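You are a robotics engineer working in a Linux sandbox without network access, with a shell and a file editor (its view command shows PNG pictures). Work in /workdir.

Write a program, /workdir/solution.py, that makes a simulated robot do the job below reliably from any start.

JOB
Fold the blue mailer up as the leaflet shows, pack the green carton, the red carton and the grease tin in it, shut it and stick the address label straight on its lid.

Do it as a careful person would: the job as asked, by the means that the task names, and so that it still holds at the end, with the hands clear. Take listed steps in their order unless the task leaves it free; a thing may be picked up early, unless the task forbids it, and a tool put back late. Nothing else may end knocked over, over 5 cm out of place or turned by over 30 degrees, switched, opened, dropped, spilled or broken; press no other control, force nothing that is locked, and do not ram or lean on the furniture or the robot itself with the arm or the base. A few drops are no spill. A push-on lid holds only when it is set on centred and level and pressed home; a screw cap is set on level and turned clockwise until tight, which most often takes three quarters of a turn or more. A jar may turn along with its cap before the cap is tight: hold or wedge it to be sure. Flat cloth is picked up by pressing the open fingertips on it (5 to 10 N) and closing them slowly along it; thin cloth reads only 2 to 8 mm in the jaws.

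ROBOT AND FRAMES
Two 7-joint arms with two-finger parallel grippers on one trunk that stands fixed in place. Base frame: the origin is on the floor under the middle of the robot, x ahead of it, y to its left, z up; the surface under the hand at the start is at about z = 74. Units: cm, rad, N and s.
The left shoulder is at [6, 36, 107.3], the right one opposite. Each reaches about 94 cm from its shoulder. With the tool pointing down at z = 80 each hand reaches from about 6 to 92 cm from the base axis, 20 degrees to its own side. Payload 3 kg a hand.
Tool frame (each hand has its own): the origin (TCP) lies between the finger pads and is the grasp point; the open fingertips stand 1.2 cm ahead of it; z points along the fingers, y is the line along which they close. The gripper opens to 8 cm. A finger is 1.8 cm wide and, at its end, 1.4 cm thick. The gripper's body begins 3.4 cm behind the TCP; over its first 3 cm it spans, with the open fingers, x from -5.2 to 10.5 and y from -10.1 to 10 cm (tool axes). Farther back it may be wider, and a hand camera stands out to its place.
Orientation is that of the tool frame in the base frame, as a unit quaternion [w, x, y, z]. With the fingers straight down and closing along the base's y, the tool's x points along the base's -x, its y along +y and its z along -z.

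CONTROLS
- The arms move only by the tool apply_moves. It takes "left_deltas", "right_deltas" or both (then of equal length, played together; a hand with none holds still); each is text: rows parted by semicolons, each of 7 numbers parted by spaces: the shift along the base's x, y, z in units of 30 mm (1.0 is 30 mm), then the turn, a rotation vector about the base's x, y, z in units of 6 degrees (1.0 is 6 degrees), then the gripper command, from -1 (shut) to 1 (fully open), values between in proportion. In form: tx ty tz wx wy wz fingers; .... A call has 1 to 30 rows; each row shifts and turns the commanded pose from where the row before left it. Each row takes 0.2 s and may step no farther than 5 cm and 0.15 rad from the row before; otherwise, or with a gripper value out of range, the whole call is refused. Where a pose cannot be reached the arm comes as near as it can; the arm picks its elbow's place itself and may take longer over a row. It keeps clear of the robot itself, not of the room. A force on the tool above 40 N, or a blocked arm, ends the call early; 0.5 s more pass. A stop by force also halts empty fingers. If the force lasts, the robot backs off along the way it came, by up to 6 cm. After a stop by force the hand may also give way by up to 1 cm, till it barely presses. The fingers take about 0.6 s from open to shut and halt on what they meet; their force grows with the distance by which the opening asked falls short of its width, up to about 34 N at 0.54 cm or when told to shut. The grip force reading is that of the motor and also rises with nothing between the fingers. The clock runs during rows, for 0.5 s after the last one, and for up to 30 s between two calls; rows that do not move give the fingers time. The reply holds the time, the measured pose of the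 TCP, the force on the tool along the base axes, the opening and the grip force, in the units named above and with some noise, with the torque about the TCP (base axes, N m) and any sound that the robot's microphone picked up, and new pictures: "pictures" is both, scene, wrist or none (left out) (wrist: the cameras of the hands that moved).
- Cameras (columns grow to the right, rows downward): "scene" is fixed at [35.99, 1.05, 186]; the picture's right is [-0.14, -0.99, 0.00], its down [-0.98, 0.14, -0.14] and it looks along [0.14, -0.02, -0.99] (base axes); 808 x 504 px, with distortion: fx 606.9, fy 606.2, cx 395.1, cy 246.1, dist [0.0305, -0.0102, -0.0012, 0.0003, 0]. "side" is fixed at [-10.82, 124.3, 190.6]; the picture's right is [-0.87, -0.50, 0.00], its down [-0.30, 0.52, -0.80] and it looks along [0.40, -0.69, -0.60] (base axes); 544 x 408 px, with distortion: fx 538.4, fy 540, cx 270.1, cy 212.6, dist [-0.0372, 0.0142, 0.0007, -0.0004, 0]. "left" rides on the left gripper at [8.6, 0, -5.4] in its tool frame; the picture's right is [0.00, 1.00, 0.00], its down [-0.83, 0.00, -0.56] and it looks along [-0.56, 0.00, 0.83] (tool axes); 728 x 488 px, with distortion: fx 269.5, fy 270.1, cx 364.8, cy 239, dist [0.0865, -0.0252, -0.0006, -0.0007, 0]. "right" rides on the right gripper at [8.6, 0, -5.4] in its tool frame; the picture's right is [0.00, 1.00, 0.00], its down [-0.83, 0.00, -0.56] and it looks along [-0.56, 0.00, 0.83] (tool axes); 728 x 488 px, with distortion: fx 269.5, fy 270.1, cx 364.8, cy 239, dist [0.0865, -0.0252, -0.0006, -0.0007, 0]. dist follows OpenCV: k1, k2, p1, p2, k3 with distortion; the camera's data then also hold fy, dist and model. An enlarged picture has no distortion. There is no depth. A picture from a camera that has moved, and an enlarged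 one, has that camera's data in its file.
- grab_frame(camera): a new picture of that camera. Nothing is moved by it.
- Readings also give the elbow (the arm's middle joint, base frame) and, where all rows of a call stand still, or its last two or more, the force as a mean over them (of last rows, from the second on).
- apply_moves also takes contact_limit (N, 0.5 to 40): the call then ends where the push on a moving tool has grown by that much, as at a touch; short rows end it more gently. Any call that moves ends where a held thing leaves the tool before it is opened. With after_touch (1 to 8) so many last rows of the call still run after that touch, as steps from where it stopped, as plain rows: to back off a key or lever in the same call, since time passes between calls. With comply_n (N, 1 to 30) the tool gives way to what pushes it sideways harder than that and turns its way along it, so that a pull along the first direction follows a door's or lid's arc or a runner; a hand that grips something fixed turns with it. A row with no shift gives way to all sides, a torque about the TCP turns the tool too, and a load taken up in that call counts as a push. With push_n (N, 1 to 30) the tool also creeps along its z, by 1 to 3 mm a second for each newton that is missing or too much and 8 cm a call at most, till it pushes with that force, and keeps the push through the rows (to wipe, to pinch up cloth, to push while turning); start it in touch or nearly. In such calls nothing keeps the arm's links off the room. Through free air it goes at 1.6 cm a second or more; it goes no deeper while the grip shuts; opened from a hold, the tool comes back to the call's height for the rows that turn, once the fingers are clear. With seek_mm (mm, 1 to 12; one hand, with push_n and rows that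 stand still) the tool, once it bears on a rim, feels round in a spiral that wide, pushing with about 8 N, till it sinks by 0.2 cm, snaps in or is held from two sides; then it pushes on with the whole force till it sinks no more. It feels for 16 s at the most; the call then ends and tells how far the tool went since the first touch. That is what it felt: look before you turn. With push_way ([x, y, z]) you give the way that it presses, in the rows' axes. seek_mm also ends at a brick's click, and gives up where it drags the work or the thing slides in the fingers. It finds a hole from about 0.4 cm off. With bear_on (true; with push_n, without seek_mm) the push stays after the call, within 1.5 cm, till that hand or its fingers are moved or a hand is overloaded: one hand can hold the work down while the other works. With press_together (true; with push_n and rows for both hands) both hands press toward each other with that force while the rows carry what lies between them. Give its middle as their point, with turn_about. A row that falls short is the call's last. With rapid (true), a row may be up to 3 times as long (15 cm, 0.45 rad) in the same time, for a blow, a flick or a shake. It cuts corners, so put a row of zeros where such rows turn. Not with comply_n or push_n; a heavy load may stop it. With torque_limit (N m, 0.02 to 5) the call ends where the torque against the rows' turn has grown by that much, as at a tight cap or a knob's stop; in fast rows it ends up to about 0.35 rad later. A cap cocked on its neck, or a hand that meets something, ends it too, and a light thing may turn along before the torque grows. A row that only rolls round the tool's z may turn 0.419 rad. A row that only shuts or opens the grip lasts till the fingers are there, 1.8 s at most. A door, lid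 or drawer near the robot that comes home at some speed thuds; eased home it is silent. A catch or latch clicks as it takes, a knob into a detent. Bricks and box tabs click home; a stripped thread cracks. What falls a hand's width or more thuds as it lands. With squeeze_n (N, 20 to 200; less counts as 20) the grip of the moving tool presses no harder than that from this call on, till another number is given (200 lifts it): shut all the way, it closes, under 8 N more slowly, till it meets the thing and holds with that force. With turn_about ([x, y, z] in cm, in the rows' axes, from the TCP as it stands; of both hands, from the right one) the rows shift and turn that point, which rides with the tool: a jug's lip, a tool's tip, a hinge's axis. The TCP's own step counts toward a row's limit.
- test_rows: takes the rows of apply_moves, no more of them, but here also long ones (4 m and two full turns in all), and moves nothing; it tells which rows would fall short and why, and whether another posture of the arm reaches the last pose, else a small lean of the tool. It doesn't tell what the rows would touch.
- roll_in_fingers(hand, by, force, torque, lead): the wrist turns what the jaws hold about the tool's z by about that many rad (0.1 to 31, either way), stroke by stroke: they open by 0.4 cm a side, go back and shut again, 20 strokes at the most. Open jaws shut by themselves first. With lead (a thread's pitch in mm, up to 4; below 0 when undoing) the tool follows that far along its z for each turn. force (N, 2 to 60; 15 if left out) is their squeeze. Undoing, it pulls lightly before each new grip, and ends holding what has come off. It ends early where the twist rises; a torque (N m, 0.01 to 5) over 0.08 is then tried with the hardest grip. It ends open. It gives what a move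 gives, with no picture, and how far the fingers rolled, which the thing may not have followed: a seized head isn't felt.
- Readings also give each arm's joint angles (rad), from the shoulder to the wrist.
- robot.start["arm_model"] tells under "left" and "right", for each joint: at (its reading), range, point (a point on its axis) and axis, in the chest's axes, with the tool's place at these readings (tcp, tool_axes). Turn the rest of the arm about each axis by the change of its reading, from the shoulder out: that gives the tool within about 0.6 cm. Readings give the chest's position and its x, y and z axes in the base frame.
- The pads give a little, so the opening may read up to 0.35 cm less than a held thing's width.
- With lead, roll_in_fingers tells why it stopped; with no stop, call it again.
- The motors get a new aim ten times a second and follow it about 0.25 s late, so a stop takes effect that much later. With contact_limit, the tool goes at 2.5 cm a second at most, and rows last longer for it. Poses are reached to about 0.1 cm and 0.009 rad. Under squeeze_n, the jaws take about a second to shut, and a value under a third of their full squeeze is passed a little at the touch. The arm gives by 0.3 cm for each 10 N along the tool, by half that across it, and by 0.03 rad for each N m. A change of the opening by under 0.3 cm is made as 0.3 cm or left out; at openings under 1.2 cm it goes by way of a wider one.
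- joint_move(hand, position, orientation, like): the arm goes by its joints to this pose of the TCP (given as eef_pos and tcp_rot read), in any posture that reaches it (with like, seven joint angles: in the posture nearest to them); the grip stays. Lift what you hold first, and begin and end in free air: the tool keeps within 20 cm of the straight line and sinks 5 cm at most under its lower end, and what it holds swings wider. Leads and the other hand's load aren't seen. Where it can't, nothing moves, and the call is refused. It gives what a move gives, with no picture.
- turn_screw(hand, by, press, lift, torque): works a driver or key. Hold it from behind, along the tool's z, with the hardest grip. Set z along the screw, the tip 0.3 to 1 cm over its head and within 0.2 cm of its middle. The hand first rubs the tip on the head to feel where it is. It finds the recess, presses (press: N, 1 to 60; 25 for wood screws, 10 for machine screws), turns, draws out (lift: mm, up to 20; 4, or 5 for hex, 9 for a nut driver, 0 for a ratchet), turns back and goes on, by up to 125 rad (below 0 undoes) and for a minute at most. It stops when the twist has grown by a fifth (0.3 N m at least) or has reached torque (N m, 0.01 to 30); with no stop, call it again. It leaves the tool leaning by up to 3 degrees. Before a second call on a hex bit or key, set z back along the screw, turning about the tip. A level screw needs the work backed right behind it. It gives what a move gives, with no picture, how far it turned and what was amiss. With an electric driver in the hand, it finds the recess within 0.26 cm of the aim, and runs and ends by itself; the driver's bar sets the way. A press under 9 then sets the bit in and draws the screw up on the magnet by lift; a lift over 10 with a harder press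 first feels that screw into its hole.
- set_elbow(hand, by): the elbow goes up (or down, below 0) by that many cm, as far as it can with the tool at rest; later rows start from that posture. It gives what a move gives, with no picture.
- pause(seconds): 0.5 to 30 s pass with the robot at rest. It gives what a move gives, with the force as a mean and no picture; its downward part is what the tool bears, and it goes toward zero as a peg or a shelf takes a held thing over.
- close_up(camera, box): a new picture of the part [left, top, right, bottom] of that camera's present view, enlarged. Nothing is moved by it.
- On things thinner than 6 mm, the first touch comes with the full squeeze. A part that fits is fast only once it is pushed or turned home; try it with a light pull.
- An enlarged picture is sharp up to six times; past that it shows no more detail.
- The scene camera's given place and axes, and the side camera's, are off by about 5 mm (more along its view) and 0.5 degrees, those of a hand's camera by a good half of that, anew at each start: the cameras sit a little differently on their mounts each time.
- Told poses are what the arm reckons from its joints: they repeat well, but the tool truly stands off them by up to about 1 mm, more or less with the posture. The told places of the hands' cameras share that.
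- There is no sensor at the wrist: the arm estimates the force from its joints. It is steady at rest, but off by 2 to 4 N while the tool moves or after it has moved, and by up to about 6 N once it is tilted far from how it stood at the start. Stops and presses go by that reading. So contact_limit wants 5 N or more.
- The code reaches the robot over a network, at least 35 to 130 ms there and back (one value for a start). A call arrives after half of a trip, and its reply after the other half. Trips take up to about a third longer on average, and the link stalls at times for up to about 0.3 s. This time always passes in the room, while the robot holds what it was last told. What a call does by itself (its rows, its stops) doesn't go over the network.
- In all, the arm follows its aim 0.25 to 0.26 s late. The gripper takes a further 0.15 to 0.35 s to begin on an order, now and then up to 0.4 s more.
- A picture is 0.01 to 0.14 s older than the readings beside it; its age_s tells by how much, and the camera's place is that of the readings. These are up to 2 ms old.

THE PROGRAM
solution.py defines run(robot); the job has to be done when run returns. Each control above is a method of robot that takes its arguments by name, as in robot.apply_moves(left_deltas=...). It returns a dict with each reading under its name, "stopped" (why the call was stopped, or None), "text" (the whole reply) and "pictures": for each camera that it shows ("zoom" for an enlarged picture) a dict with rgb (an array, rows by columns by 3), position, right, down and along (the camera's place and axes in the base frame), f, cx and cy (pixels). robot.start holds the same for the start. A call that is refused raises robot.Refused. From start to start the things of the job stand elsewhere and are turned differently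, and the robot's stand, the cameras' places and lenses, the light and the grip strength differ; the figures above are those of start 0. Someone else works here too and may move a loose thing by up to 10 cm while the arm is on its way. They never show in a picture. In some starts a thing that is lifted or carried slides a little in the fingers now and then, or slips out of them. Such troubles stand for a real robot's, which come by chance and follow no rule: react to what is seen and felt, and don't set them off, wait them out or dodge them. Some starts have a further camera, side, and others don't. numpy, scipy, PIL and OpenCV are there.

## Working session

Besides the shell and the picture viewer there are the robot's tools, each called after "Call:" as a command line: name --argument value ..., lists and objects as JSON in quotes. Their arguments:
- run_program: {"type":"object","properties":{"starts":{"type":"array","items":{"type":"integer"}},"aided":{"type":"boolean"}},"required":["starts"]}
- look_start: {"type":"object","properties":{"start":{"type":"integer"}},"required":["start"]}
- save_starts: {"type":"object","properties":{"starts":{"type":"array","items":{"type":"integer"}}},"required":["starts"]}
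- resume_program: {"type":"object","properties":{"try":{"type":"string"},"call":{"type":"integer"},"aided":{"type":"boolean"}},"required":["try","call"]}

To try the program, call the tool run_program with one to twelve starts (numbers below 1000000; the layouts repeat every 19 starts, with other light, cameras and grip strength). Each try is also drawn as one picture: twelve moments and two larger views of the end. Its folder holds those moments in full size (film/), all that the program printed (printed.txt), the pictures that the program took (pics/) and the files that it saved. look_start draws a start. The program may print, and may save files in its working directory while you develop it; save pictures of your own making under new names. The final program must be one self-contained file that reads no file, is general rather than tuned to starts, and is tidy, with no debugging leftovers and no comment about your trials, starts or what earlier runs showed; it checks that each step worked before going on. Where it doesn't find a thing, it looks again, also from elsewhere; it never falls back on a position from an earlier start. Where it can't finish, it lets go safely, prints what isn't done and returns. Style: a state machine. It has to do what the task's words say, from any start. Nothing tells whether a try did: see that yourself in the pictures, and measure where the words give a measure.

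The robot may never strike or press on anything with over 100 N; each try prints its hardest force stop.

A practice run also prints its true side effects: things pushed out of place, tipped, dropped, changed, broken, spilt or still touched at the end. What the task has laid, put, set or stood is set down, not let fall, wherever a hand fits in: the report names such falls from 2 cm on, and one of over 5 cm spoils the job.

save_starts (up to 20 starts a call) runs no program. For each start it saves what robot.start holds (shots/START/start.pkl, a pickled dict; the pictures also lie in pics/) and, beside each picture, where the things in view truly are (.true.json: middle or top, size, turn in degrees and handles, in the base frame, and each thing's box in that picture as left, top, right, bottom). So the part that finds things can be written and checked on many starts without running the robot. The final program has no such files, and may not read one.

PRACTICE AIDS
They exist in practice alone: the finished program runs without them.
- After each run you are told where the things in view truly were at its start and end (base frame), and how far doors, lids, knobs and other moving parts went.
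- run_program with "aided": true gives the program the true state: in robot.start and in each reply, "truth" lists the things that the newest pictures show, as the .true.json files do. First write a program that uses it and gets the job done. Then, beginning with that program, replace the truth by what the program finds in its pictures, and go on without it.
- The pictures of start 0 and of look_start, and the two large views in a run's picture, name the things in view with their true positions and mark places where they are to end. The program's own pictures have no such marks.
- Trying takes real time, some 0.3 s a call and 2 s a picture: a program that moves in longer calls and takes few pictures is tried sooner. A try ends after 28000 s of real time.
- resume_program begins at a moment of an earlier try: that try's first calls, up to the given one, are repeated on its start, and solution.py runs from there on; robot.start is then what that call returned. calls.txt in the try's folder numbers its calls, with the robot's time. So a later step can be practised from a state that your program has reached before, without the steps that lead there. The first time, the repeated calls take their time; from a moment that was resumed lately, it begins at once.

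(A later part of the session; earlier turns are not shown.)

```bash
cd /workdir; cat dev/f/00_head.py dev/f/10_arms.py dev/f/20_card.py
```

```text
"""Folds a roll-end mailer, packs two cartons and a tin in it, shuts it and labels its lid.

Lengths are in cm and angles in degrees. The mailer's own frame has its origin on the table under
the middle of the floor panel, u along the floor's long side, v toward the lid and z up.
"""
import re
from collections import Counter, namedtuple
from contextlib import suppress

import cv2
import numpy as np
from scipy.optimize import least_squares
from scipy.spatial.transform import Rotation

TABLE = 74.0
HANDS = ('left', 'right')


class Trouble(Exception):
    """A step did not go as planned."""


class OutOfReach(Trouble):
    """An arm cannot follow its path."""


# ---------------------------------------------------------------- geometry

def vec(*values):
    return np.array(values, float)


def sin(angle):
    return np.sin(np.radians(angle))


def cos(angle):
    return np.cos(np.radians(angle))


def wrap(angle, low=-180.0, span=360.0):
    return (angle - low) % span + low


def rot(vector):
    """The rotation matrix of a rotation vector in degrees."""
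    return cv2.Rodrigues(np.radians(vec(*vector)))[0]


def rotvec(R):
    return np.degrees(Rotation.from_matrix(R).as_rotvec())


def rot_x(angle):
    return rot((angle, 0, 0))


def rot_y(angle):
    return rot((0, angle, 0))


def rot_z(angle):
    return rot((0, 0, angle))


def rise(height):
    return vec(0, 0, height)


TIP = 1.28          # how far the fingertips stand ahead of the TCP
FINGER = 1.45       # a finger's thickness


class Pose(namedtuple('Pose', 'p R jaws rows', defaults=(1,))):
    """A waypoint: the TCP's place and axes, the opening, and the least number of rows to get there."""

    def shifted(self, du=0.0, dv=0.0, dz=0.0, **changes):
        return self._replace(p=self.p + vec(du, dv, dz), **changes)

    def turned(self, Q, about):
        return self._replace(p=vec(*about) + Q @ (self.p - about), R=Q @ self.R)

    def using(self, jaws, rows=1):
        return self._replace(jaws=jaws, rows=rows)


def tool(azimuth, lean=0.0, roll=0.0):
    """Fingers down, with the hand camera toward the azimuth (0 is +u, 90 is +v).

    The hand leans toward its camera by lean, and toward the azimuth plus 90 by roll.
    """
    return rot_z(azimuth) @ rot_x(-roll) @ rot_y(lean) @ np.diag([1.0, -1.0, -1.0])


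def leaning(azimuth, outward, forward):
    """Like tool, but leaning toward +u and toward -v."""
    return rot((forward, outward, 0)) @ tool(azimuth)


def tips_at(point, R, jaws, rows=1, corner=(0, 0, TIP)):
    """The pose that puts this corner of the fingers (tool axes) at the point."""
    return Pose(vec(*point) - R @ corner, R, jaws, rows)


class Frame:
    """The frame of a thing on the table.

    With side -1 it is mirrored in u and the hands swap parts, so one routine serves both ends of
    the mailer: the hand named work is on the side of +u, the hand named aid on the other.
    """

    def __init__(self, x, y, yaw, side=1):
        self.x, self.y, self.yaw, self.side = x, y, yaw, side
        self.origin = vec(x, y, TABLE)
        self.R = rot_z(yaw) @ np.diag([side, 1, 1])
        self.aid, self.work = HANDS[::side]

    def facing(self, side):
        return Frame(self.x, self.y, self.yaw, side)

    def to_base(self, points):
        return self.origin + np.asarray(points, float) @ self.R.T

    def from_base(self, points):
        return (np.asarray(points, float) - self.origin) @ self.R

    def place(self, pose):
        return pose._replace(p=self.to_base(pose.p), R=self.R @ pose.R @ np.diag([1, self.side, 1]))

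    def take(self, pose):
        """The reverse of place."""
        return pose._replace(p=self.from_base(pose.p), R=self.R.T @ pose.R @ np.diag([1, self.side, 1]))

    def offset_from(self, other, radius=10.0):
        """About how far a point at that radius has gone between the two frames."""
        turn = np.radians(abs(wrap(self.yaw - other.yaw)))
        return np.hypot(self.x - other.x, self.y - other.y) + radius * turn


# ---------------------------------------------------------------- the arms

DOWN = tool(180)
PARK = {'left': Pose(vec(58, 38, 108), tool(90, 22), None),
        'right': Pose(vec(58, -38, 108), tool(-90, 22), None)}
PARK_JOINTS = (-0.1, -0.05, -0.05, 2.12, 0.4, 1.17, -1.9)
MID_YAW = {'left': -75.0, 'right': 75.0}        # the middle of each wrist's range
FAST = dict(step=4.5, turn=8.0)


def split_turn(R, hand):
    """An orientation as a lean (two numbers) and a yaw inside the wrist's range."""
    axis = np.cross(rise(-1), R[:, 2])
    size = np.linalg.norm(axis)
    lean = axis / max(size, 1e-9) * np.degrees(np.arctan2(size, -R[2, 2]))
    Q = rot(-lean) @ R @ DOWN.T
    return vec(lean[0], lean[1], wrap(np.degrees(np.arctan2(Q[1, 0], Q[0, 0])), MID_YAW[hand] - 180))


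def join_turn(parts):
    return rot((parts[0], parts[1], 0)) @ rot_z(parts[2]) @ DOWN


Hold = namedtuple('Hold', 'name least')         # what a hand holds, and the opening below which it is gone


class Arms:
    """Plays paths of waypoints (base frame), keeps the newest readings and watches what the hands hold."""

    def __init__(self, robot):
        self.robot = robot
        self.now = dict(robot.start)
        self.aim = {hand: self.pose(hand) for hand in HANDS}
        self.held = {}
        self.clicks = 0

    def call(self, control, **args):
        try:
            reply = getattr(self.robot, control)(**args)
        except self.robot.Refused as refusal:
            raise Trouble(f'{control} was refused: {refusal}') from None
        self.now.update(reply)
        self.clicks += sum(line.count('click') for line in re.findall(r'heard:.*', reply['text']))
        for hand, hold in list(self.held.items()):
            if self.opening(hand) < hold.least:
                del self.held[hand]
                raise Trouble(f'the {hold.name} has slipped out of the {hand} hand')
        return reply

    def confirm_hold(self, hand, name, least, most):
        """Checks by the opening that the jaws have shut on the thing; it is watched till they open."""
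        if not least < self.opening(hand) < most:
            raise Trouble(f'the {name} is not in the {hand} hand')
        self.held[hand] = Hold(name, least)

    def pose(self, hand):
        w, x, y, z = self.now[hand + '_tcp_rot']
        return Pose(vec(*self.now[hand + '_eef_pos']), Rotation.from_quat([x, y, z, w]).as_matrix(),
                    self.opening(hand))

    def tips(self, hand):
        pose = self.pose(hand)
        return pose.p + pose.R[:, 2] * TIP

    def opening(self, hand):
        return self.now[hand + '_opening']

    def force(self, hand):
        return vec(*self.now[hand + '_force'])

    def wait(self, seconds):
        self.call('pause', seconds=seconds)

    def move(self, paths, step=3.0, turn=6.9):
        """Plays the hands' paths together, waypoint by waypoint; raises Trouble if they are held up."""
        hitches = 0
        while any(paths.values()):
            rows = self.interpolate(paths, step, turn)
            reply = self.play({hand: poses[:30] for hand, poses in rows.items()})
            stop, done = reply['stopped'] or '', 30
            short = re.search(r'\(row (\d+): [^;]*; short by ([\d.]+) cm', reply['text'])
            slid = re.search(r'row (\d+).*left the tool', stop)
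            if stop or short or not all(self.on_aim(hand) for hand in rows):
                hitches += 1
                self.settle(rows)
                if slid:                                        # only a flap slid off a finger
                    done = int(slid.group(1))
                elif short and not stop and float(short.group(2)) < 3:      # skirt what is out of reach
                    done = int(short.group(1))
                elif stop:
                    raise Trouble(stop)
                elif short:
                    raise OutOfReach('a hand cannot reach its aim')
                else:
                    done = min(30, max(map(len, rows.values())) - 1)
                if hitches > 8:
                    raise OutOfReach('a hand does not get to its aim')
            paths = {hand: poses[done:] for hand, poses in rows.items()}

    def touch_down(self, hand, pose, step=0.15, limit=7.0):
        """Goes straight toward the pose till the hand, or what it holds, bears on something; gives what is left."""
        rows = self.interpolate({hand: [pose]}, step, 3.0)
        if self.play({hand: rows[hand][:30]}, contact_limit=limit)['stopped']:
            self.settle([hand])
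        return np.linalg.norm(self.aim[hand].p - pose.p)

    def play(self, rows, **limits):
        return self.call('apply_moves', **limits, **{
            hand + '_deltas': ';'.join(self.row(hand, pose) for pose in poses) for hand, poses in rows.items()})

    def settle(self, hands):
        """After a stop the robot goes on from where the hands are."""
        for hand in hands:
            self.aim[hand] = self.pose(hand)._replace(jaws=self.aim[hand].jaws)

    def on_aim(self, hand):
        miss = np.linalg.norm(self.pose(hand).p - self.aim[hand].p)
        return miss < 0.45 + 0.035 * np.linalg.norm(self.force(hand))

    def interpolate(self, paths, step, turn):
        rows = {hand: [self.aim[hand]] for hand in paths}
        for index in range(max(map(len, paths.values()))):
            legs, count = {}, 1
            for hand, path in paths.items():
                start, goal = rows[hand][-1], path[min(index, len(path) - 1)]
                first = split_turn(start.R, hand)
                change = split_turn(goal.R, hand) - first
                swing = 20 * max(np.linalg.norm(rotvec(join_turn(first + change * (t + 0.05))
                                                       @ join_turn(first + change * t).T))
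                                 for t in (0, 0.5, 0.95))
                count = max(count, np.linalg.norm(goal.p - start.p) / step, swing / turn,
                            goal.rows if index < len(path) else 1)
                legs[hand] = start, goal, first, change
            count = int(np.ceil(count - 0.01))
            for hand, (start, goal, first, change) in legs.items():
                jaws = start.jaws if goal.jaws is None else goal.jaws
                rows[hand] += [Pose(start.p + (goal.p - start.p) * t, join_turn(first + change * t), jaws)
                               for t in np.arange(1, count + 1) / count]
        return {hand: poses[1:] for hand, poses in rows.items()}

    def row(self, hand, pose):
        last = self.aim[hand]
        if pose.jaws > last.jaws + 0.1:
            self.held.pop(hand, None)
        shift, turn = np.round(pose.p - last.p, 2), np.round(rotvec(pose.R @ last.R.T), 2)
        self.aim[hand] = Pose(last.p + shift, rot(turn) @ last.R, pose.jaws)
        fingers = np.clip(pose.jaws / 4 - 1, -1, 1)
        return ' '.join(f'{number:.5f}' for number in (*shift / 3, *turn / 6, fingers))

    def park(self):
        """Takes the hands up beside the work, their cameras on it and their elbows high."""
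        with suppress(OutOfReach):
            self.move({hand: [PARK[hand]] for hand in HANDS}, **FAST)
        for hand in HANDS:
            if np.abs(vec(*self.now[hand + '_joint angles']) - PARK_JOINTS)[[1, 3, 4, 6]].max() > 0.07:
                self.straighten(hand)

    def straighten(self, hand):
        x, y, z, w = Rotation.from_matrix(PARK[hand].R).as_quat()
        self.call('joint_move', hand=hand, position=PARK[hand].p.tolist(), orientation=[w, x, y, z],
                  like=list(PARK_JOINTS))
        self.settle([hand])


# ---------------------------------------------------------------- the mailer's blank

CARD = 0.3
HALF_DEPTH = 5.66       # from the floor's middle to the front and back creases
WALL = 6.9              # the front wall's height
RIDGE = 23.53           # the tuck flap's crease on the blank
RIM = 7.05              # the height of the shut lid
LABEL_U = 2.0           # where the leaflet shows the label on the lid
END = {1: 'right', -1: 'left'}

Panel = namedtuple('Panel', 'parent hinge outward outline')


def blank_panels():
    """Each panel: what it hangs on, a point of its crease, its way out from there, its flat outline."""
    def both(half):
        return np.array(half + [(-u, v) for u, v in reversed(half)])

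    panels = {
        'floor': Panel(None, (0, 5.66), (0, -1), both([(9.83, -5.66), (9.83, 5.66)])),
        'front': Panel('floor', (0, -5.66), (0, -1), both([(9.58, -5.66), (9.58, -12.56)])),
        'back': Panel('floor', (0, 5.66), (0, 1), both([(9.58, 5.66), (9.58, 12.6)])),
        'lid': Panel('back', (0, 12.59), (0, 1), both([(8.8, 12.59), (8.8, 23.58)])),
        'tuck': Panel('lid', (0, RIDGE), (0, 1), both([(8.26, RIDGE), (8.26, 27.7), (7.6, 29.2), (6.1, 29.88)]))}
    ear = [(9.48, 12.38), (12.3, 12.2), (14.8, 10.8), (14.8, 6.35), (14.35, 5.96), (9.48, 5.96)]
    wing = [(8.7, 12.83), (9.7, 12.95), (10.7, 13.35), (11.8, 14.05), (12.9, 15.1), (14.72, 17.5),
            (14.72, 20.8), (8.7, 22.93)]
    for sign, end in END.items():
        for name, parent, outline in (
                ('outer', 'floor', [(9.83, -5.8), (16.85, -5.8), (16.85, 5.8), (9.83, 5.8)]),
                ('top', end + ' outer', [(16.73, -5.42), (17.41, -5.4), (17.41, 5.4), (16.73, 5.42)]),
                ('inner', end + ' top', [(17.41, -5.4), (24.16, -5.1), (24.16, 5.1), (17.41, 5.4)]),
                ('front ear', 'front', [(u, -v) for u, v in ear]),
                ('back ear', 'back', ear),
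                ('wing', 'lid', wing)):
            panels[f'{end} {name}'] = Panel(parent, (sign * outline[0][0], 0), (sign, 0),
                                            np.array(outline) * (sign, 1))
    return panels


PANELS = blank_panels()


def placement(name, folds):
    """The turn and shift that take a panel from the flat blank into the mailer's frame."""
    panel = PANELS[name]
    R, t = placement(panel.parent, folds) if panel.parent else (np.eye(3), np.zeros(3))
    hinge = vec(*panel.hinge, CARD / 2)
    Q = rot(vec(panel.outward[1], -panel.outward[0], 0) * folds.get(name, 0.0))
    return R @ Q, t + R @ (hinge - Q @ hinge)


def on_panel(name, folds, u, v, depth=0.0):
    """Where a point of the flat blank is once folded; depth 0 is the face that ends up outside."""
    R, t = placement(name, folds)
    return R @ vec(u, v, depth) + t


def finger_points(jaws, fingers):
    """The fingers' edges in the tool frame, from the tips back."""
    z = np.arange(TIP, -2.6, -0.1)
    half_width = np.interp(-z, [-TIP, -0.93, 0.67, 2.57], [0.55, 0.87, 0.87, 1.0])
    thickness = np.interp(-z, [0.67, 2.57], [FINGER, 2.8])
    return np.array([[sx * half_width[i], sy * (jaws / 2 + outer * thickness[i]), z[i]]
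                     for i in range(len(z)) for sy in fingers for sx in (-1, 1) for outer in (0, 1)])


def touching(name, folds, R, jaws, along, lever, rows=2, gap=0.0, fingers=(1,)):
    """The pose at which the fingers bear on a panel's outer face.

    The fingertip's nearest corner is lever from the crease, and its middle at along on the crease.
    """
    panel = PANELS[name]
    out = vec(*panel.outward, 0)
    crease = np.abs(np.cross(out, rise(1)))
    hinge = vec(*panel.hinge, 0) @ out
    Q, t = placement(name, folds)
    points = finger_points(jaws, fingers) @ R.T @ Q
    tip = points[:4 * len(fingers)]
    p = out * (hinge + lever - (tip @ out).min()) + crease * (along - (tip @ crease).mean())
    points = points + p
    span = panel.outline @ crease[:2]
    over = ((points @ out <= (panel.outline @ out[:2]).max())
            & (points @ crease >= span.min()) & (points @ crease <= span.max()))
    return Pose(Q @ (p - rise(points[over, 2].max() + gap)) + t, R, jaws, rows)
```

```bash
cd /workdir; cat dev/f/32_eyes.py dev/f/34_eyes.py dev/f/40_bench.py; cat dev/f/90_dev.py dev/lg.sh
```

```text
# ---------------------------------------------------------------- what the things look like

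def blank_shape():
    names, creases = list(PANELS), []
    for index, panel in enumerate(PANELS.values()):
        if panel.parent:
            way = np.abs(panel.outward[::-1])
            ends = panel.outline[np.abs((panel.outline - panel.hinge) @ panel.outward) < 0.01] @ way
            creases.append((index, names.index(panel.parent), panel.hinge + way * ends.mean(), way, np.ptp(ends) / 2))
    return Shape(BLUE, [panel.outline for panel in PANELS.values()], CARD, creases)


def mailer_placing(frame, folds):
    R, t = map(np.array, zip(*(placement(name, folds) for name in PANELS)))
    return frame.R @ R, frame.to_base(t)


def rectangle(half_u, v0, v1):
    return np.array([(-half_u, v0), (half_u, v0), (half_u, v1), (-half_u, v1)])


def turned(outline, yaw):
    return outline @ rot_z(yaw)[:2, :2].T


Thing = namedtuple('Thing', 'top yaw')          # the middle of its top, and how it is turned


class Rigid(Shape):
    """A thing that lies level: a coloured patch on its top and, if it has a size, four coloured sides."""

    def __init__(self, colour, patch, size=None):
        self.patch = patch
        outlines, self.R, self.t = [patch], [np.eye(3)], [np.zeros(3)]
        for turn in (0, 90, 180, 270) if size else ():
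            half, away = size[turn // 90 % 2] / 2, size[1 - turn // 90 % 2] / 2
            outlines.append(rectangle(half, -size[2], 0))
            self.R.append(rot_z(turn) @ rot_x(90))
            self.t.append(rot_z(turn) @ vec(0, -away, 0))
        super().__init__(colour, outlines, spacing=0.25)

    def placing(self, values):
        x, y, z, yaw = values
        return rot_z(yaw) @ self.R, self.t @ rot_z(yaw).T + (x, y, z)

    def find(self, views, points):
        """The thing, if the views show it clearly among the points, which lie at about the height of its top."""
        middle, fits = self.patch.mean(0), []
        for view in views:
            evidence = ramp(np.nan_to_num(view.plan(self.colour, points)), 0.55, 0.85)
            evidence = cv2.morphologyEx(evidence, cv2.MORPH_CLOSE, np.ones((3, 3), np.uint8))
            (x, y, yaw), score = search(evidence, points, lambda yaw: [turned(self.patch - middle, yaw)],
                                        range(-180, 0, 10), 0.8)
            if score > 0.3:
                ways = [fit(self, self.placing, (*(vec(x, y) - turned(middle, way)), points[0, 0, 2], way),
                            (1, 1, 0.7, 8), views, (1, 0.6, 0.35, 0.2, 0.15))
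                        for way in (yaw, yaw + 180)[:1 + middle.any()]]
                fits.append(max(ways, key=lambda way: cover(self, self.placing(way.x), views)))
        best = max((result for result in fits if self.is_clear(result)), key=Fit.merit, default=None)
        return best and Thing(best.x[:3], best.x[3])

    def is_clear(self, result):
        return result.clearest > 0.55 * len(self.rim[0])


MAILER = blank_shape()
CARTON = (8.0, 5.0, 1.45)
GOODS = {'green carton': Rigid(GREEN, rectangle(4, 0, 2.5), CARTON),
         'red carton': Rigid(RED, rectangle(4, 0, 2.5), CARTON),
         'grease tin': Rigid(BLUE, rectangle(1.9, -0.8, 0.8))}
LABEL = Rigid(WHITE, rectangle(3, -4, 4))
BOARD = rectangle(6, -12.5, 12.5)
BOARD_TOP, FEEDER_TOP, GOOD_HEIGHT = 0.8, 7.5, 1.6


# ---------------------------------------------------------------- finding the things

FLAT = dict.fromkeys(PANELS, 0.0)
OVERHEAD = rise(1e4)
TABLE_GRID = grid(10, 106, -62, 66, TABLE, 0.5)
MOUNT_SPREAD = (0.5, 0.5, 0.8, 0.5, 0.5, 0.5) + (0.25, 0.25, 0.4, 0.3, 0.3, 0.3) * 2
LOOKOUT = {'left': [Pose(vec(66, 20, 102), tool(0), None)], 'right': [Pose(vec(66, -20, 102), tool(0), None)]}
LABEL_OUT = 3.6                                 # from the TCP to the middle of a label that is held as planned
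SPRUNG_TOGETHER = {'floor': 'back', 'left top': 'left inner', 'right top': 'right inner'}


Pinched = namedtuple('Pinched', 'lean aside out droop')     # a held label: its turn, its middle's offset, its bend


def around(point, radius, cell=0.25):
    x, y, z = point
    return grid(x - radius, x + radius, y - radius, y + radius, z, cell)


def merged(views, colour, points):
    """The most of the colour that any of the views has at each point."""
    return np.nan_to_num(np.fmax.reduce([view.plan(colour, points) for view in views]))


def shadow(frame, folds, eye):
    """The mailer's outlines as they fall on the table when seen from the eye."""
    return [eye[:2] + (rim - eye)[:, :2] * (TABLE - eye[2]) / (rim - eye)[:, 2:]
            for rim in MAILER.outlines(mailer_placing(frame, folds), eye)]


def search_mailer(evidence, points, near, folds, eye):
    def outlines_at(yaw):
        return [rim - (near.x, near.y) for rim in shadow(Frame(near.x, near.y, yaw), folds, eye)]

    return Frame(*search(evidence, points, outlines_at, near.yaw + np.arange(-48, 49, 4), 1.5)[0])


class Sighting(namedtuple('Sighting', 'frame folds fit')):
    def share(self):
        return self.fit.found / max(self.fit.sought, 100)


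def fit_mailer(views, frame, folds, free):
    def read(x):
        return Frame(*x[:3]), dict(zip(PANELS, x[3:]))

    spread = [1, 1, 3] + [12 if name in free else 0.01 if name == 'floor' else 2 for name in PANELS]
    result = fit(MAILER, lambda x: mailer_placing(*read(x)), [frame.x, frame.y, frame.yaw, *map(folds.get, PANELS)],
                 spread, views, (1.2, 0.7, 0.4, 0.25, 0.2))
    frame, fitted = read(result.x)
    return Sighting(frame, dict(folds, **{name: fitted[name] for name in free}), result)


def scan_folds(views, frame, folds, free):
    """Tries each free fold through its range, for the angles at which the mailer best covers the blue."""
    for name in free:
        names = name, SPRUNG_TOGETHER.get(name, name)
        trials = [folds] + [dict(folds, **dict.fromkeys(names, angle)) for angle in np.arange(0.0, 101, 10)]
        folds = max(trials, key=lambda trial: cover(MAILER, mailer_placing(frame, trial), views))
    return folds


def sight_mailer(views, frame, guesses, free):
    """Starts from each guess at the folds, and tries other places and folds while these fit better."""
    def best_of(starts, *known):
        sightings = [*known] + [fit_mailer(views, *start, free) for start in starts]
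        return max(sightings, key=lambda sighting: sighting.fit.merit() + 4 * (sighting is sightings[0]))

    best = best_of((frame, folds) for folds in guesses)
    points = around(frame.origin, 48, 0.5)
    evidence = np.nan_to_num(views[0].plan(BLUE, points), nan=0.4)
    for _ in range(4):
        starts = [(search_mailer(evidence, points, best.frame, folds, views[0].position), folds) for folds in guesses]
        starts = [start for start in starts if start[0].offset_from(best.frame) > 1.2]
        scanned = scan_folds(views, best.frame, best.folds, free)
        if best.frame.offset_from(frame) > 1 or any(abs(scanned[name] - best.folds[name]) > 8 for name in free):
            starts.append((best.frame, scanned))
        before, best = best, best_of(starts, best)
        if best is before:
            break
    return best


def table_edge(views):
    """The x at which the wood begins."""
    points = grid(12, 56, -36, 36, TABLE, 0.2)
    wood = np.array([view.plan(WOOD, points) for view in views])
    steps = np.nansum(wood[..., 4:] - wood[..., :-4], axis=(0, 1))
    return points[0, 2 + steps.argmax(), 0]


def rear_and_board(views, mailer, edge):
    """The x of the leaflet's foot and the order board's frame, from where no view has bare wood."""
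    x, y = TABLE_GRID[..., 0], TABLE_GRID[..., 1]
    blank = silhouette([(rim - TABLE_GRID[0, 0, :2]) / 0.5 for rim in shadow(mailer, FLAT, OVERHEAD)], x.shape)
    taken = np.uint8((merged(views, WOOD, TABLE_GRID) < 0.5) & (blank == 0) & (x > edge))
    taken = cv2.morphologyEx(taken, cv2.MORPH_OPEN, np.ones((5, 5), np.uint8))
    rear = x[(taken > 0) & (x > edge + 35) & (y > -15) & (y < 18)].min(initial=x.max())
    board, score = search(taken * (x < rear), TABLE_GRID, lambda yaw: [turned(BOARD, yaw)], range(0, 180, 4), 1.5)
    if score < 0.4:
        raise Trouble('the order board is not seen')
    return rear, Frame(*board)


class Eyes:
    """Takes the pictures and finds the things in them."""

    def __init__(self, arms):
        self.arms = arms
        self.cameras = {name: Camera() for name in ('scene',) + HANDS}
        self.overhead = self.table = None

    def view(self, name):
        return View(self.arms.call('grab_frame', camera=name)['pictures'][name], self.cameras[name])

    def close_view(self, point, radius):
        """An enlarged picture from the scene camera round that point."""
        half = vec(1.3, 1) * self.overhead.focal[0] * radius / np.linalg.norm(point - self.overhead.position)
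        middle = np.clip(self.overhead.project(point), half, self.overhead.size - half)
        box = np.clip([*(middle - half), *(middle + half)], 0, np.tile(self.overhead.size, 2)).astype(int)
        reply = self.arms.call('close_up', camera='scene', box=box.tolist())
        return View(reply['pictures']['zoom'], self.cameras['scene'])

    def views_of(self, point, radius, hands=HANDS):
        return [self.close_view(point, radius)] + [self.view(hand) for hand in hands]

    def tour(self):
        """Whole pictures from all cameras with the hands parked, and from the hands at their lookouts."""
        self.arms.park()
        views = [self.view(name) for name in self.cameras]
        self.arms.move(LOOKOUT, **FAST)
        views += [self.view(hand) for hand in HANDS]
        self.arms.park()
        return views

    def survey(self):
        """Finds the flat blank and the bench; the blank also shows how the cameras sit on their mounts."""
        def place(x):
            for camera, mount in zip(self.cameras.values(), x[3:].reshape(-1, 6)):
                camera.mount = mount
            return mailer_placing(Frame(*x[:3]), FLAT)

        views = self.tour()
        self.overhead = views[0]
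        for camera in self.cameras.values():
            camera.balance([view for view in views if view.camera is camera])
        rough = search_mailer(merged(views, BLUE, TABLE_GRID), TABLE_GRID, Frame(50, 0, -90), FLAT, OVERHEAD)
        result = fit(MAILER, place, [rough.x, rough.y, rough.yaw] + [0] * len(MOUNT_SPREAD), (5, 5, 10) + MOUNT_SPREAD,
                     views + [self.close_view(rough.to_base((0, 8, 0)), 27)], (2.5, 1.8, 1, 0.5, 0.3, 0.2, 0.2))
        if result.found < max(0.7 * result.sought, 500):
            raise Trouble('the flat mailer is not seen clearly')
        mailer, edge = Frame(*result.x[:3]), table_edge(views[1:])
        rear, board = rear_and_board(views, mailer, edge)
        self.table = grid(edge - 4, rear, -62, 66, 0, 0.25)
        label = LABEL.find(views, self.table + rise(TABLE + FEEDER_TOP))
        if not label:
            raise Trouble('the address label is not seen')
        return mailer, Bench(edge, rear, board, label)

    def find_mailer(self, frame, guesses, free, parked):
        """Its frame and its folds, of which only the free ones are taken from the pictures."""
        flat = min(guesses[-1]['left outer'], guesses[-1]['right outer']) < 45
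        middle = frame.to_base((0, 6 if guesses[-1]['back'] < 45 else 2, 5))
        best = sight_mailer(self.views_of(middle, 27 if flat else 18), frame, guesses, free)
        if parked and best.share() < 0.6:
            best = sight_mailer(self.tour(), best.frame, guesses, free)
        if best.share() < (0.5 if parked else 0.3):
            raise Trouble('the mailer is not seen clearly')
        return best.frame, best.folds

    def find(self, shape, near, hands=HANDS):
        """The thing, if it is seen close to that point."""
        return shape.find(self.views_of(near, 14, hands), around(near, 16))

    def seek(self, shape, near):
        """Looks for the thing close to that point, and then over the whole table, also from the lookouts."""
        return self.find(shape, near) or shape.find(self.tour(), self.table + rise(near[2]))

    def find_held_label(self, hand, watcher, planned):
        """How the label lies in that hand, as the other one sees it."""
        def place(x):
            lean, aside, out, droop, sag = x
            R = pose.R @ rot_y(lean)
            return (R @ rot_x(90 - droop))[None], (pose.p + R @ (aside, sag, LABEL_OUT + out))[None]

        pose, views = self.arms.pose(hand), [self.view(watcher)]
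        best = max((fit(LABEL, place, (planned.lean + turn, 0, out, planned.droop, 0.3), (12, 1, 1, 4, 0.15), views,
                        (1.2, 0.7, 0.4, 0.25, 0.15)) for out in (0, 1.2) for turn in (0, -18, 18)), key=Fit.merit)
        return Pinched(*best.x[:4]) if LABEL.is_clear(best) else planned


# ---------------------------------------------------------------- where to work


Block = namedtuple('Block', 'frame half_u half_v')          # something that stands on the table

# For each step: the room that it needs before and behind the mailer's middle, the most x that the
# arms are good for, the wanted y, and the boxes (u0, u1, v0, v1) that the mailer and the hands
# sweep at the height of the order board and at that of the label feeder.
Stage = namedtuple('Stage', 'before behind most y low high')
FLAT_BLANK = [(-24.2, 24.2, -6, 6), (-15, 17, -6, 30)]
STAGES = {
    'back wall': Stage(5.5, 32, 50.5, 3, FLAT_BLANK, FLAT_BLANK),
    'left wall': Stage(12, 24, 60, 3, [(-26, 0, -6, 21), (-29, 0, -3, 1)], [(0, 24.2, -6, 6)]),
    'right wall': Stage(12, 22, 60, 10, [(-10, 0, -6, 6)], [(0, 34, -11, 17), (0, 25, 0, 24), (0, 40, -3, 2)]),
    'packing': Stage(12, 20, 58, 0, [(-20, 0, -6, 6)], [(0, 16, -20, 10)]),
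}


def box_points(u0, u1, v0, v1):
    u, v = np.meshgrid(np.linspace(u0, u1, 16), np.linspace(v0, v1, 8))
    return np.stack([u.ravel(), v.ravel(), np.zeros(u.size)], -1)


def clearance(points, block):
    """How far the nearest of the points (last but one axis) keeps from the block; negative inside."""
    beyond = np.abs(block.frame.from_base(points)[..., :2]) - (block.half_u, block.half_v)
    return (np.linalg.norm(np.maximum(beyond, 0), axis=-1) + np.minimum(beyond.max(-1), 0)).min(-1)


def label_frame(label):
    return Frame(*label.top[:2], wrap(label.yaw, -180, 180))


class Bench:
    """The free table: the x of its front edge and of the leaflet's foot, and what stands at its sides."""

    def __init__(self, edge, rear, board, label):
        self.edge, self.rear, self.label = edge, rear, label
        self.board = Block(board, 6, 12.5)
        self.feeder = Block(Frame(*label_frame(label).to_base((0, 4.3, 0))[:2], label.yaw), 6, 5.9)

    def height_at(self, point):
        return TABLE + BOARD_TOP * (clearance(point[None], self.board) < 0)

    def place_for(self, step, side):
        """The square place for that step that keeps best clear of the board and the feeder."""
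        stage = STAGES[step]
        least = self.edge + stage.before
        most = max(min(self.rear - stage.behind, stage.most + 2), least)
        wanted = vec(min(most, stage.most), stage.y)
        x, y = np.meshgrid(np.arange(most, max(least, wanted[0] - 7) - 0.1, -0.5), np.arange(-14, 26, 0.5))
        places = np.stack([x.ravel(), y.ravel(), np.zeros(x.size)], -1)
        stretch = np.maximum(places[:, 0] + 0.44 * (places[:, 1] - stage.y) - stage.most, 0)
        cost = (self.crowding(places, -90, stage.low, stage.high) + 0.2 * stretch ** 2
                + 0.03 * (places[:, 0] - wanted[0]) ** 2 + 0.004 * (places[:, 1] - wanted[1]) ** 2)
        return Frame(*places[cost.argmin(), :2], -90, side)

    def push_for(self, frame, need):
        """The shift in u and v that brings the flat blank so much nearer to the edge, clear of the rest."""
        slants = np.linspace(-0.6, 0.6, 13)
        shifts = np.stack([slants, -np.ones(13), np.zeros(13)], -1)
        shifts *= need / -(shifts @ frame.R[0])[:, None]
        cost = self.crowding(frame.to_base(shifts), frame.yaw, FLAT_BLANK, FLAT_BLANK) + 2 * slants ** 2
        return shifts[cost.argmin(), :2]

    def crowding(self, places, yaw, low, high):
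        """For each place, a cost that grows as the boxes come nearer to the board or the feeder."""
        cost = 0
        for boxes, block in ((low, self.board), (high, self.feeder)):
            points = np.vstack([box_points(*box) for box in boxes]) @ rot_z(yaw).T
            cost = cost + np.maximum(2.5 - clearance(places[:, None] + points, block), 0) ** 2
        return cost




# ================= dev only
import sys, json, time, traceback
np.set_printoptions(precision=2, suppress=True, linewidth=200)
LOG = open('log.txt', 'w')
REC = open('looks.jsonl', 'w')
def log(*a):
    print(*a, file=LOG); LOG.flush()
def where():
    f = sys._getframe(); n = []
    while f:
        if f.f_code.co_name in Job.__dict__ and f.f_code.co_name not in ('go', 'run'): n.append('%s:%d' % (f.f_code.co_name, f.f_lineno))
        f = f.f_back
    return '<'.join(n)
TR = {}; ALL = {}; NC = [0]; PICS = []
def absorb(r):
    for t in r.get('truth') or []: TR[t['name']] = t; ALL[t['name']] = t
_call = Arms.call
def call(self, control, **k):
    try: r = _call(self, control, **k)
    except Trouble as e:
        log('REFUSED', e); NC[0] += 1; raise
    NC[0] += 1
    if control in ('grab_frame', 'close_up'):
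        absorb(r); PICS.append((NC[0], k['camera'], control == 'close_up')); return r
    hs = [h for h in HANDS if h + '_deltas' in k or k.get('hand') == h]
    ex = [l for l in r['text'].split('\n') if not l.startswith(('left_', 'right_', 'chest', 'clock', 'stopped', 'stops so far')) and 'joints allow' not in l and l.strip()]
    log('#%d t=%.0f %s' % (NC[0], r['clock'], where().split('<')[0] if control == 'apply_moves' else control),
        *['| %s e%.2f F%d,%d,%d o%.2f el%d,%d' % (h[0], np.linalg.norm(vec(*r[h + '_eef_pos']) - self.aim[h].p), *np.round(r[h + '_force']), r[h + '_opening'], *r[h + '_elbow'][:2]) for h in hs],
        (r['stopped'] or '')[:95], *[e[-110:] for e in ex])
    return r
Arms.call = call
_str = Arms.straighten
def straighten(self, hand):
    j = vec(*self.now[hand + '_joint angles']); _str(self, hand); log('   straighten', hand, j, vec(*self.now[hand + '_joint angles']))
Arms.straighten = straighten
NAMES = {'front': 'front wall', 'back': 'back wall', 'lid': 'lid', 'tuck': 'tuck flap'}
for e in END.values():
    NAMES.update({e + ' outer': e + ' outer wall', e + ' top': e + ' wall top', e + ' inner': e + ' inner wall', e + ' front ear': e + ' front ear', e + ' back ear': e + ' back ear', e + ' wing': e + ' lid wing'})
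SHORT = {n: ''.join(w[0].upper() if w in ('left', 'right', 'front', 'back') else w[0] if w != 'ear' else '' for w in n.split()) if n not in ('lid', 'tuck') else n for n in NAMES}
PIV = {'front': (0, -5.66), 'back': (0, 5.66), 'lid': (0, 12.59), 'tuck': (0, 23.53)}
for sg, e in END.items():
    PIV.update({e + ' outer': (9.83 * sg, 0), e + ' top': (16.73 * sg, 0), e + ' inner': (17.41 * sg, 0), e + ' front ear': (9.48 * sg, -9.19), e + ' back ear': (9.48 * sg, 9.19), e + ' wing': (8.7 * sg, 17.9)})
def true_state(folds):
    got = {n: TR['blue mailer ' + m]['now'] for n, m in NAMES.items() if 'blue mailer ' + m in TR}
    full = dict(folds, **got); P = []; Q = []; W = []
    m = TR.get('blue mailer')
    if m: P.append((0, 0)); Q.append(m['centre'][:2]); W.append(1)
    for n in got:
        chain = []; p = PANELS[n].parent
        while p != 'floor': chain.append(p); p = PANELS[p].parent
        w = 1 if all(c in got for c in chain) else .15
        if n in ('tuck', 'left wing', 'right wing') and w < 1: continue
        P.append(on_panel(n, full, *PIV[n], .15)[:2]); Q.append(TR['blue mailer ' + NAMES[n]]['pivot'][:2]); W.append(w)
    if not P: return None, got
    P, Q, W = np.array(P, float), np.array(Q, float), np.array(W)[:, None]
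    pm, qm = (P * W).sum(0) / W.sum(), (Q * W).sum(0) / W.sum(); a, c = (P - pm) * W, Q - qm
    s_, c_ = (a[:, 0] * c[:, 1] - a[:, 1] * c[:, 0]).sum(), (a * c).sum()
    if m: s_ += 30 * sin(m['yaw']); c_ += 30 * cos(m['yaw'])
    if 'lid' in got: ax = TR['blue mailer lid']['axis']; s_ += 60 * ax[1]; c_ += 60 * ax[0]
    yaw = np.degrees(np.arctan2(s_, c_)); o = qm - rot_z(yaw)[:2, :2] @ pm
    return Frame(o[0], o[1], yaw), got
def fr(F): return F and [round(float(v), 2) for v in (F.x, F.y, F.yaw)]
def record(kind, **k):
    REC.write(json.dumps(dict(kind=kind, where=where(), pics=list(PICS), truth=TR, **k)) + '\n'); REC.flush()
def fresh(): TR.clear(); PICS.clear()
def show(got): return ' '.join('%s=%.0f' % (SHORT[n], v) for n, v in got.items() if abs(v) > .9)
EDGES={0:28.5,1:25.5,2:38,3:24,4:29.5,5:29,6:43.5,7:34,8:40,9:29,10:40,11:25.5,12:39.5,13:39.5,14:34.5,15:39,16:34,17:34.5,18:40}
CENTRES=[(46.0,2.7),(43.3,-1),(50.7,-6.4),(35.5,7.5),(41.6,-3.1),(46.9,9.5),(56.3,16.5),(51,11.7),(56.4,8.1),(46,3.1),(56.6,-2.1),(38,4.2),(55.1,-4.8),(52.3,-2),(51.8,-2.1),(58.1,-3),(47.3,5.5),(46.3,6.4),(51.8,-6.1)]
REAR=[50.5,51,54,55,51.5,49,53.5,50.5,52.5,50.5,50,50.5,53.5,54,53.5,50,55,55,53.5]
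def tframe(n): t = ALL[n]; return Frame(*t['centre'][:2], t['yaw'])
#!/bin/bash
# condensed log: looks, states, unusual moves
grep -v '^STATE\|^CAL\|straighten\|^#[0-9]* t=[0-9.]* [a-z_:0-9]* \(| [lr] e0\.[0-6][0-9] F-\?[0-9],-\?[0-9],-\?1\?[0-9] o[0-9.]* el[-0-9,]* \)*$' $1/log.txt | cut -c1-${2:-190}
```

```bash
cd /workdir; cat dev/f/91_truth.py; cat dev/res.py; dev/mk.sh 90_dev.py 91_truth.py; tail -5 solution.py
```

```text
def tframe(n): t = ALL[n]; return Frame(*t['centre'][:2], t['yaw'])
def wrap_method(cls, name):
    def deco(f):
        orig = getattr(cls, name); setattr(cls, name, lambda self, *a, **k: f(orig, self, *a, **k)); return f
    return deco
LASTFIT = [None]
_sight = sight_mailer
def sight_mailer(*a):
    LASTFIT[0] = _sight(*a); return LASTFIT[0]
@wrap_method(Eyes, 'survey')
def _(orig, self):
    absorb(self.arms.now); fresh()
    try: M, B = orig(self)
    finally: T, _ = true_state(FLAT); record('survey', true=fr(T))
    lay = int(np.argmin([np.hypot(M.x - x, M.y - y) for x, y in CENTRES]))
    log('layout', lay, fr(M), 'true', fr(T), 'edge %.1f rear %.1f' % (B.edge, B.rear), fr(B.board.frame), fr(label_frame(B.label)))
    log('CAL', json.dumps({n: [c.cast, *c.mount.round(3)] for n, c in self.cameras.items()}), json.dumps([B.edge, B.rear, fr(B.board.frame), B.label.top.tolist(), B.label.yaw]))
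    return M, B
@wrap_method(Eyes, 'find_mailer')
def _(orig, self, frame, guesses, free, parked):
    fresh()
    try: return orig(self, frame, guesses, free, parked)
    finally:
        b = LASTFIT[0]; M, got = true_state(b.folds)
        record('mailer', prior=fr(frame), folds=guesses[0], guesses=guesses, free=free, true=fr(M), got=got, seen=fr(b.frame), seen_folds=b.folds)
        log('      LOOK', re.sub(r'^look:\d+<|<run.*', '', where()), fr(b.frame), 'd=%.2f s=%.2f' % (b.frame.offset_from(frame), b.share()), 'ERR=%.2f' % b.frame.offset_from(M) if M else '',
            *['%s=%.0f%s' % (SHORT.get(n, n), b.folds[n], '(%.0f)' % got[n] if n in got else '') for n in free], '|', show({n: v for n, v in got.items() if n not in free and abs(v - b.folds[n]) > 5 and n.split()[-1] not in ('top', 'inner')}))
@wrap_method(Rigid, 'find')
def _(orig, self, views, points):
    r = orig(self, views, points); name = next((n for n, s in GOODS.items() if s is self), 'address label'); t = TR.get(name)
    record('find', name=name, near=points.mean((0, 1)).tolist())
    log('      FIND', name, len(views), r and (r.top, round(r.yaw, 1)), t and (t['centre'], t['yaw'], t['tilt'])); PICS.clear(); return r
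@wrap_method(Eyes, 'find_held_label')
def _(orig, self, *a):
    fresh(); r = orig(self, *a); P = self.arms.pose('right'); t = TR.get('address label'); record('held', p=P.p.tolist(), R=P.R.tolist())
    log('      HELD', vec(*r), t and ((t['centre'] - P.p) @ P.R @ rot_y(r.lean), t['yaw'], t['tilt'])); return r
@wrap_method(Job, 'label_on_lid')
def _(orig, self):
    r = orig(self); log('      STUCK', vec(*r)); return r
STOP = None
class Halt(BaseException): pass
def _state(name):
    @wrap_method(Job, name)
    def _(orig, self):
        log('== %s' % name, 'call', NC[0])
        log('STATE', json.dumps(dict(state=name, call=NC[0], mailer=fr(self.mailer), folds=self.folds, hoped=self.hoped, to_do=self.to_do, side=self.side, clicks=self.arms.clicks, squeezes=self.squeezes, lean=self.lean, interrupted=self.interrupted, held=self.arms.held, places={k: v.tolist() for k, v in self.places.items()})))
        if name == STOP: raise Halt
        try: return orig(self)
        except Trouble as e: log('TROUBLE', e); raise
for _n in 'survey overhang front_wall square_up back_wall side_wall centre pick place wing crease_tuck shut take_label stick_label smooth_label inspect recover'.split(): _state(_n)
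_run = run
def run(robot):
    try: _run(robot)
    except Halt: pass
    except Exception: log(traceback.format_exc()); print(traceback.format_exc()[-600:])
# usage: res.py RUN CALL [custom.py] [STOP=state] : builds a dev solution that resumes the job
import sys, json, subprocess, re
run, call = sys.argv[1], int(sys.argv[2])
custom = next((a for a in sys.argv[3:] if a.endswith('.py')), None)
stop = next((a[5:] for a in sys.argv[3:] if a.startswith('STOP=')), None)
first = next((a[6:] for a in sys.argv[3:] if a.startswith('STATE=')), None)
L = open(f'/workdir/{run}/log.txt').read().split('\n')
cal = next(l for l in L if l.startswith('CAL'))[4:]
i = cal.index('} [') + 1
st = [json.loads(l[6:]) for l in L if l.startswith('STATE')]
st = [s for s in st if s['call'] <= call][-1]
code = f'''
_CAMS, _B, _S = json.loads({cal[:i]!r}), json.loads({cal[i:]!r}), json.loads({json.dumps(st)!r})
STOP = {stop!r}
def _survey(self):
    e = self.eyes
    for n, c in _CAMS.items(): e.cameras[n].cast, e.cameras[n].mount = c[0], vec(*c[1:])
    e.overhead = e.view('scene'); e.table = grid(_B[0] - 4, _B[1], -62, 66, 0, 0.25)
    self.bench = Bench(_B[0], _B[1], Frame(*_B[2]), Thing(vec(*_B[3]), _B[4]))
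    self.mailer = Frame(*_S['mailer'])
    for k in 'folds hoped to_do side squeezes lean interrupted'.split(): setattr(self, k, _S[k])
    self.arms.clicks = _S.get('clicks', 0)
    self.places = {{k: vec(*v) for k, v in _S['places'].items()}}
    self.arms.held = {{k: Hold(*v) for k, v in _S['held'].items()}}
    for h in HANDS:
        if self.arms.opening(h) < .4: self.arms.aim[h] = self.arms.aim[h].using(0)
        elif h in self.arms.held: self.arms.aim[h] = self.arms.aim[h].using(4.3)
    log('CAL', json.dumps(_CAMS), json.dumps(_B))
    if 'custom' in globals():
        r = custom(self)
        if not r: raise Halt
        return r
    return {first or st['state']!r}
Job.survey = _survey
_init = Arms.__init__
def _i(self, robot):
    robot.start.update(robot.pause(seconds=0.5)); _init(self, robot)
Arms.__init__ = _i
def snap(job, name, cams=('scene', 'left', 'right'), r=16):
    from PIL import Image
    for c in cams:
        v = job.eyes.close_view(job.mailer.to_base((0, 0, 5)), r) if c == 'scene' else job.eyes.view(c) if c != 'side' else View(job.arms.call('grab_frame', camera='side')['pictures']['side'], Camera())
        Image.fromarray(v.rgb.astype('uint8')).save(f'{{name}}_{{c}}.png')
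'''
if custom: code += open(custom).read()
open('/workdir/dev/f/92_res.py', 'w').write(code)
subprocess.run(['/workdir/dev/mk.sh', '90_dev.py', '91_truth.py', '92_res.py'])
print(st['state'], st['call'], st['mailer'])
_run = run
def run(robot):
    try: _run(robot)
    except Halt: pass
    except Exception: log(traceback.format_exc()); print(traceback.format_exc()[-600:])
```

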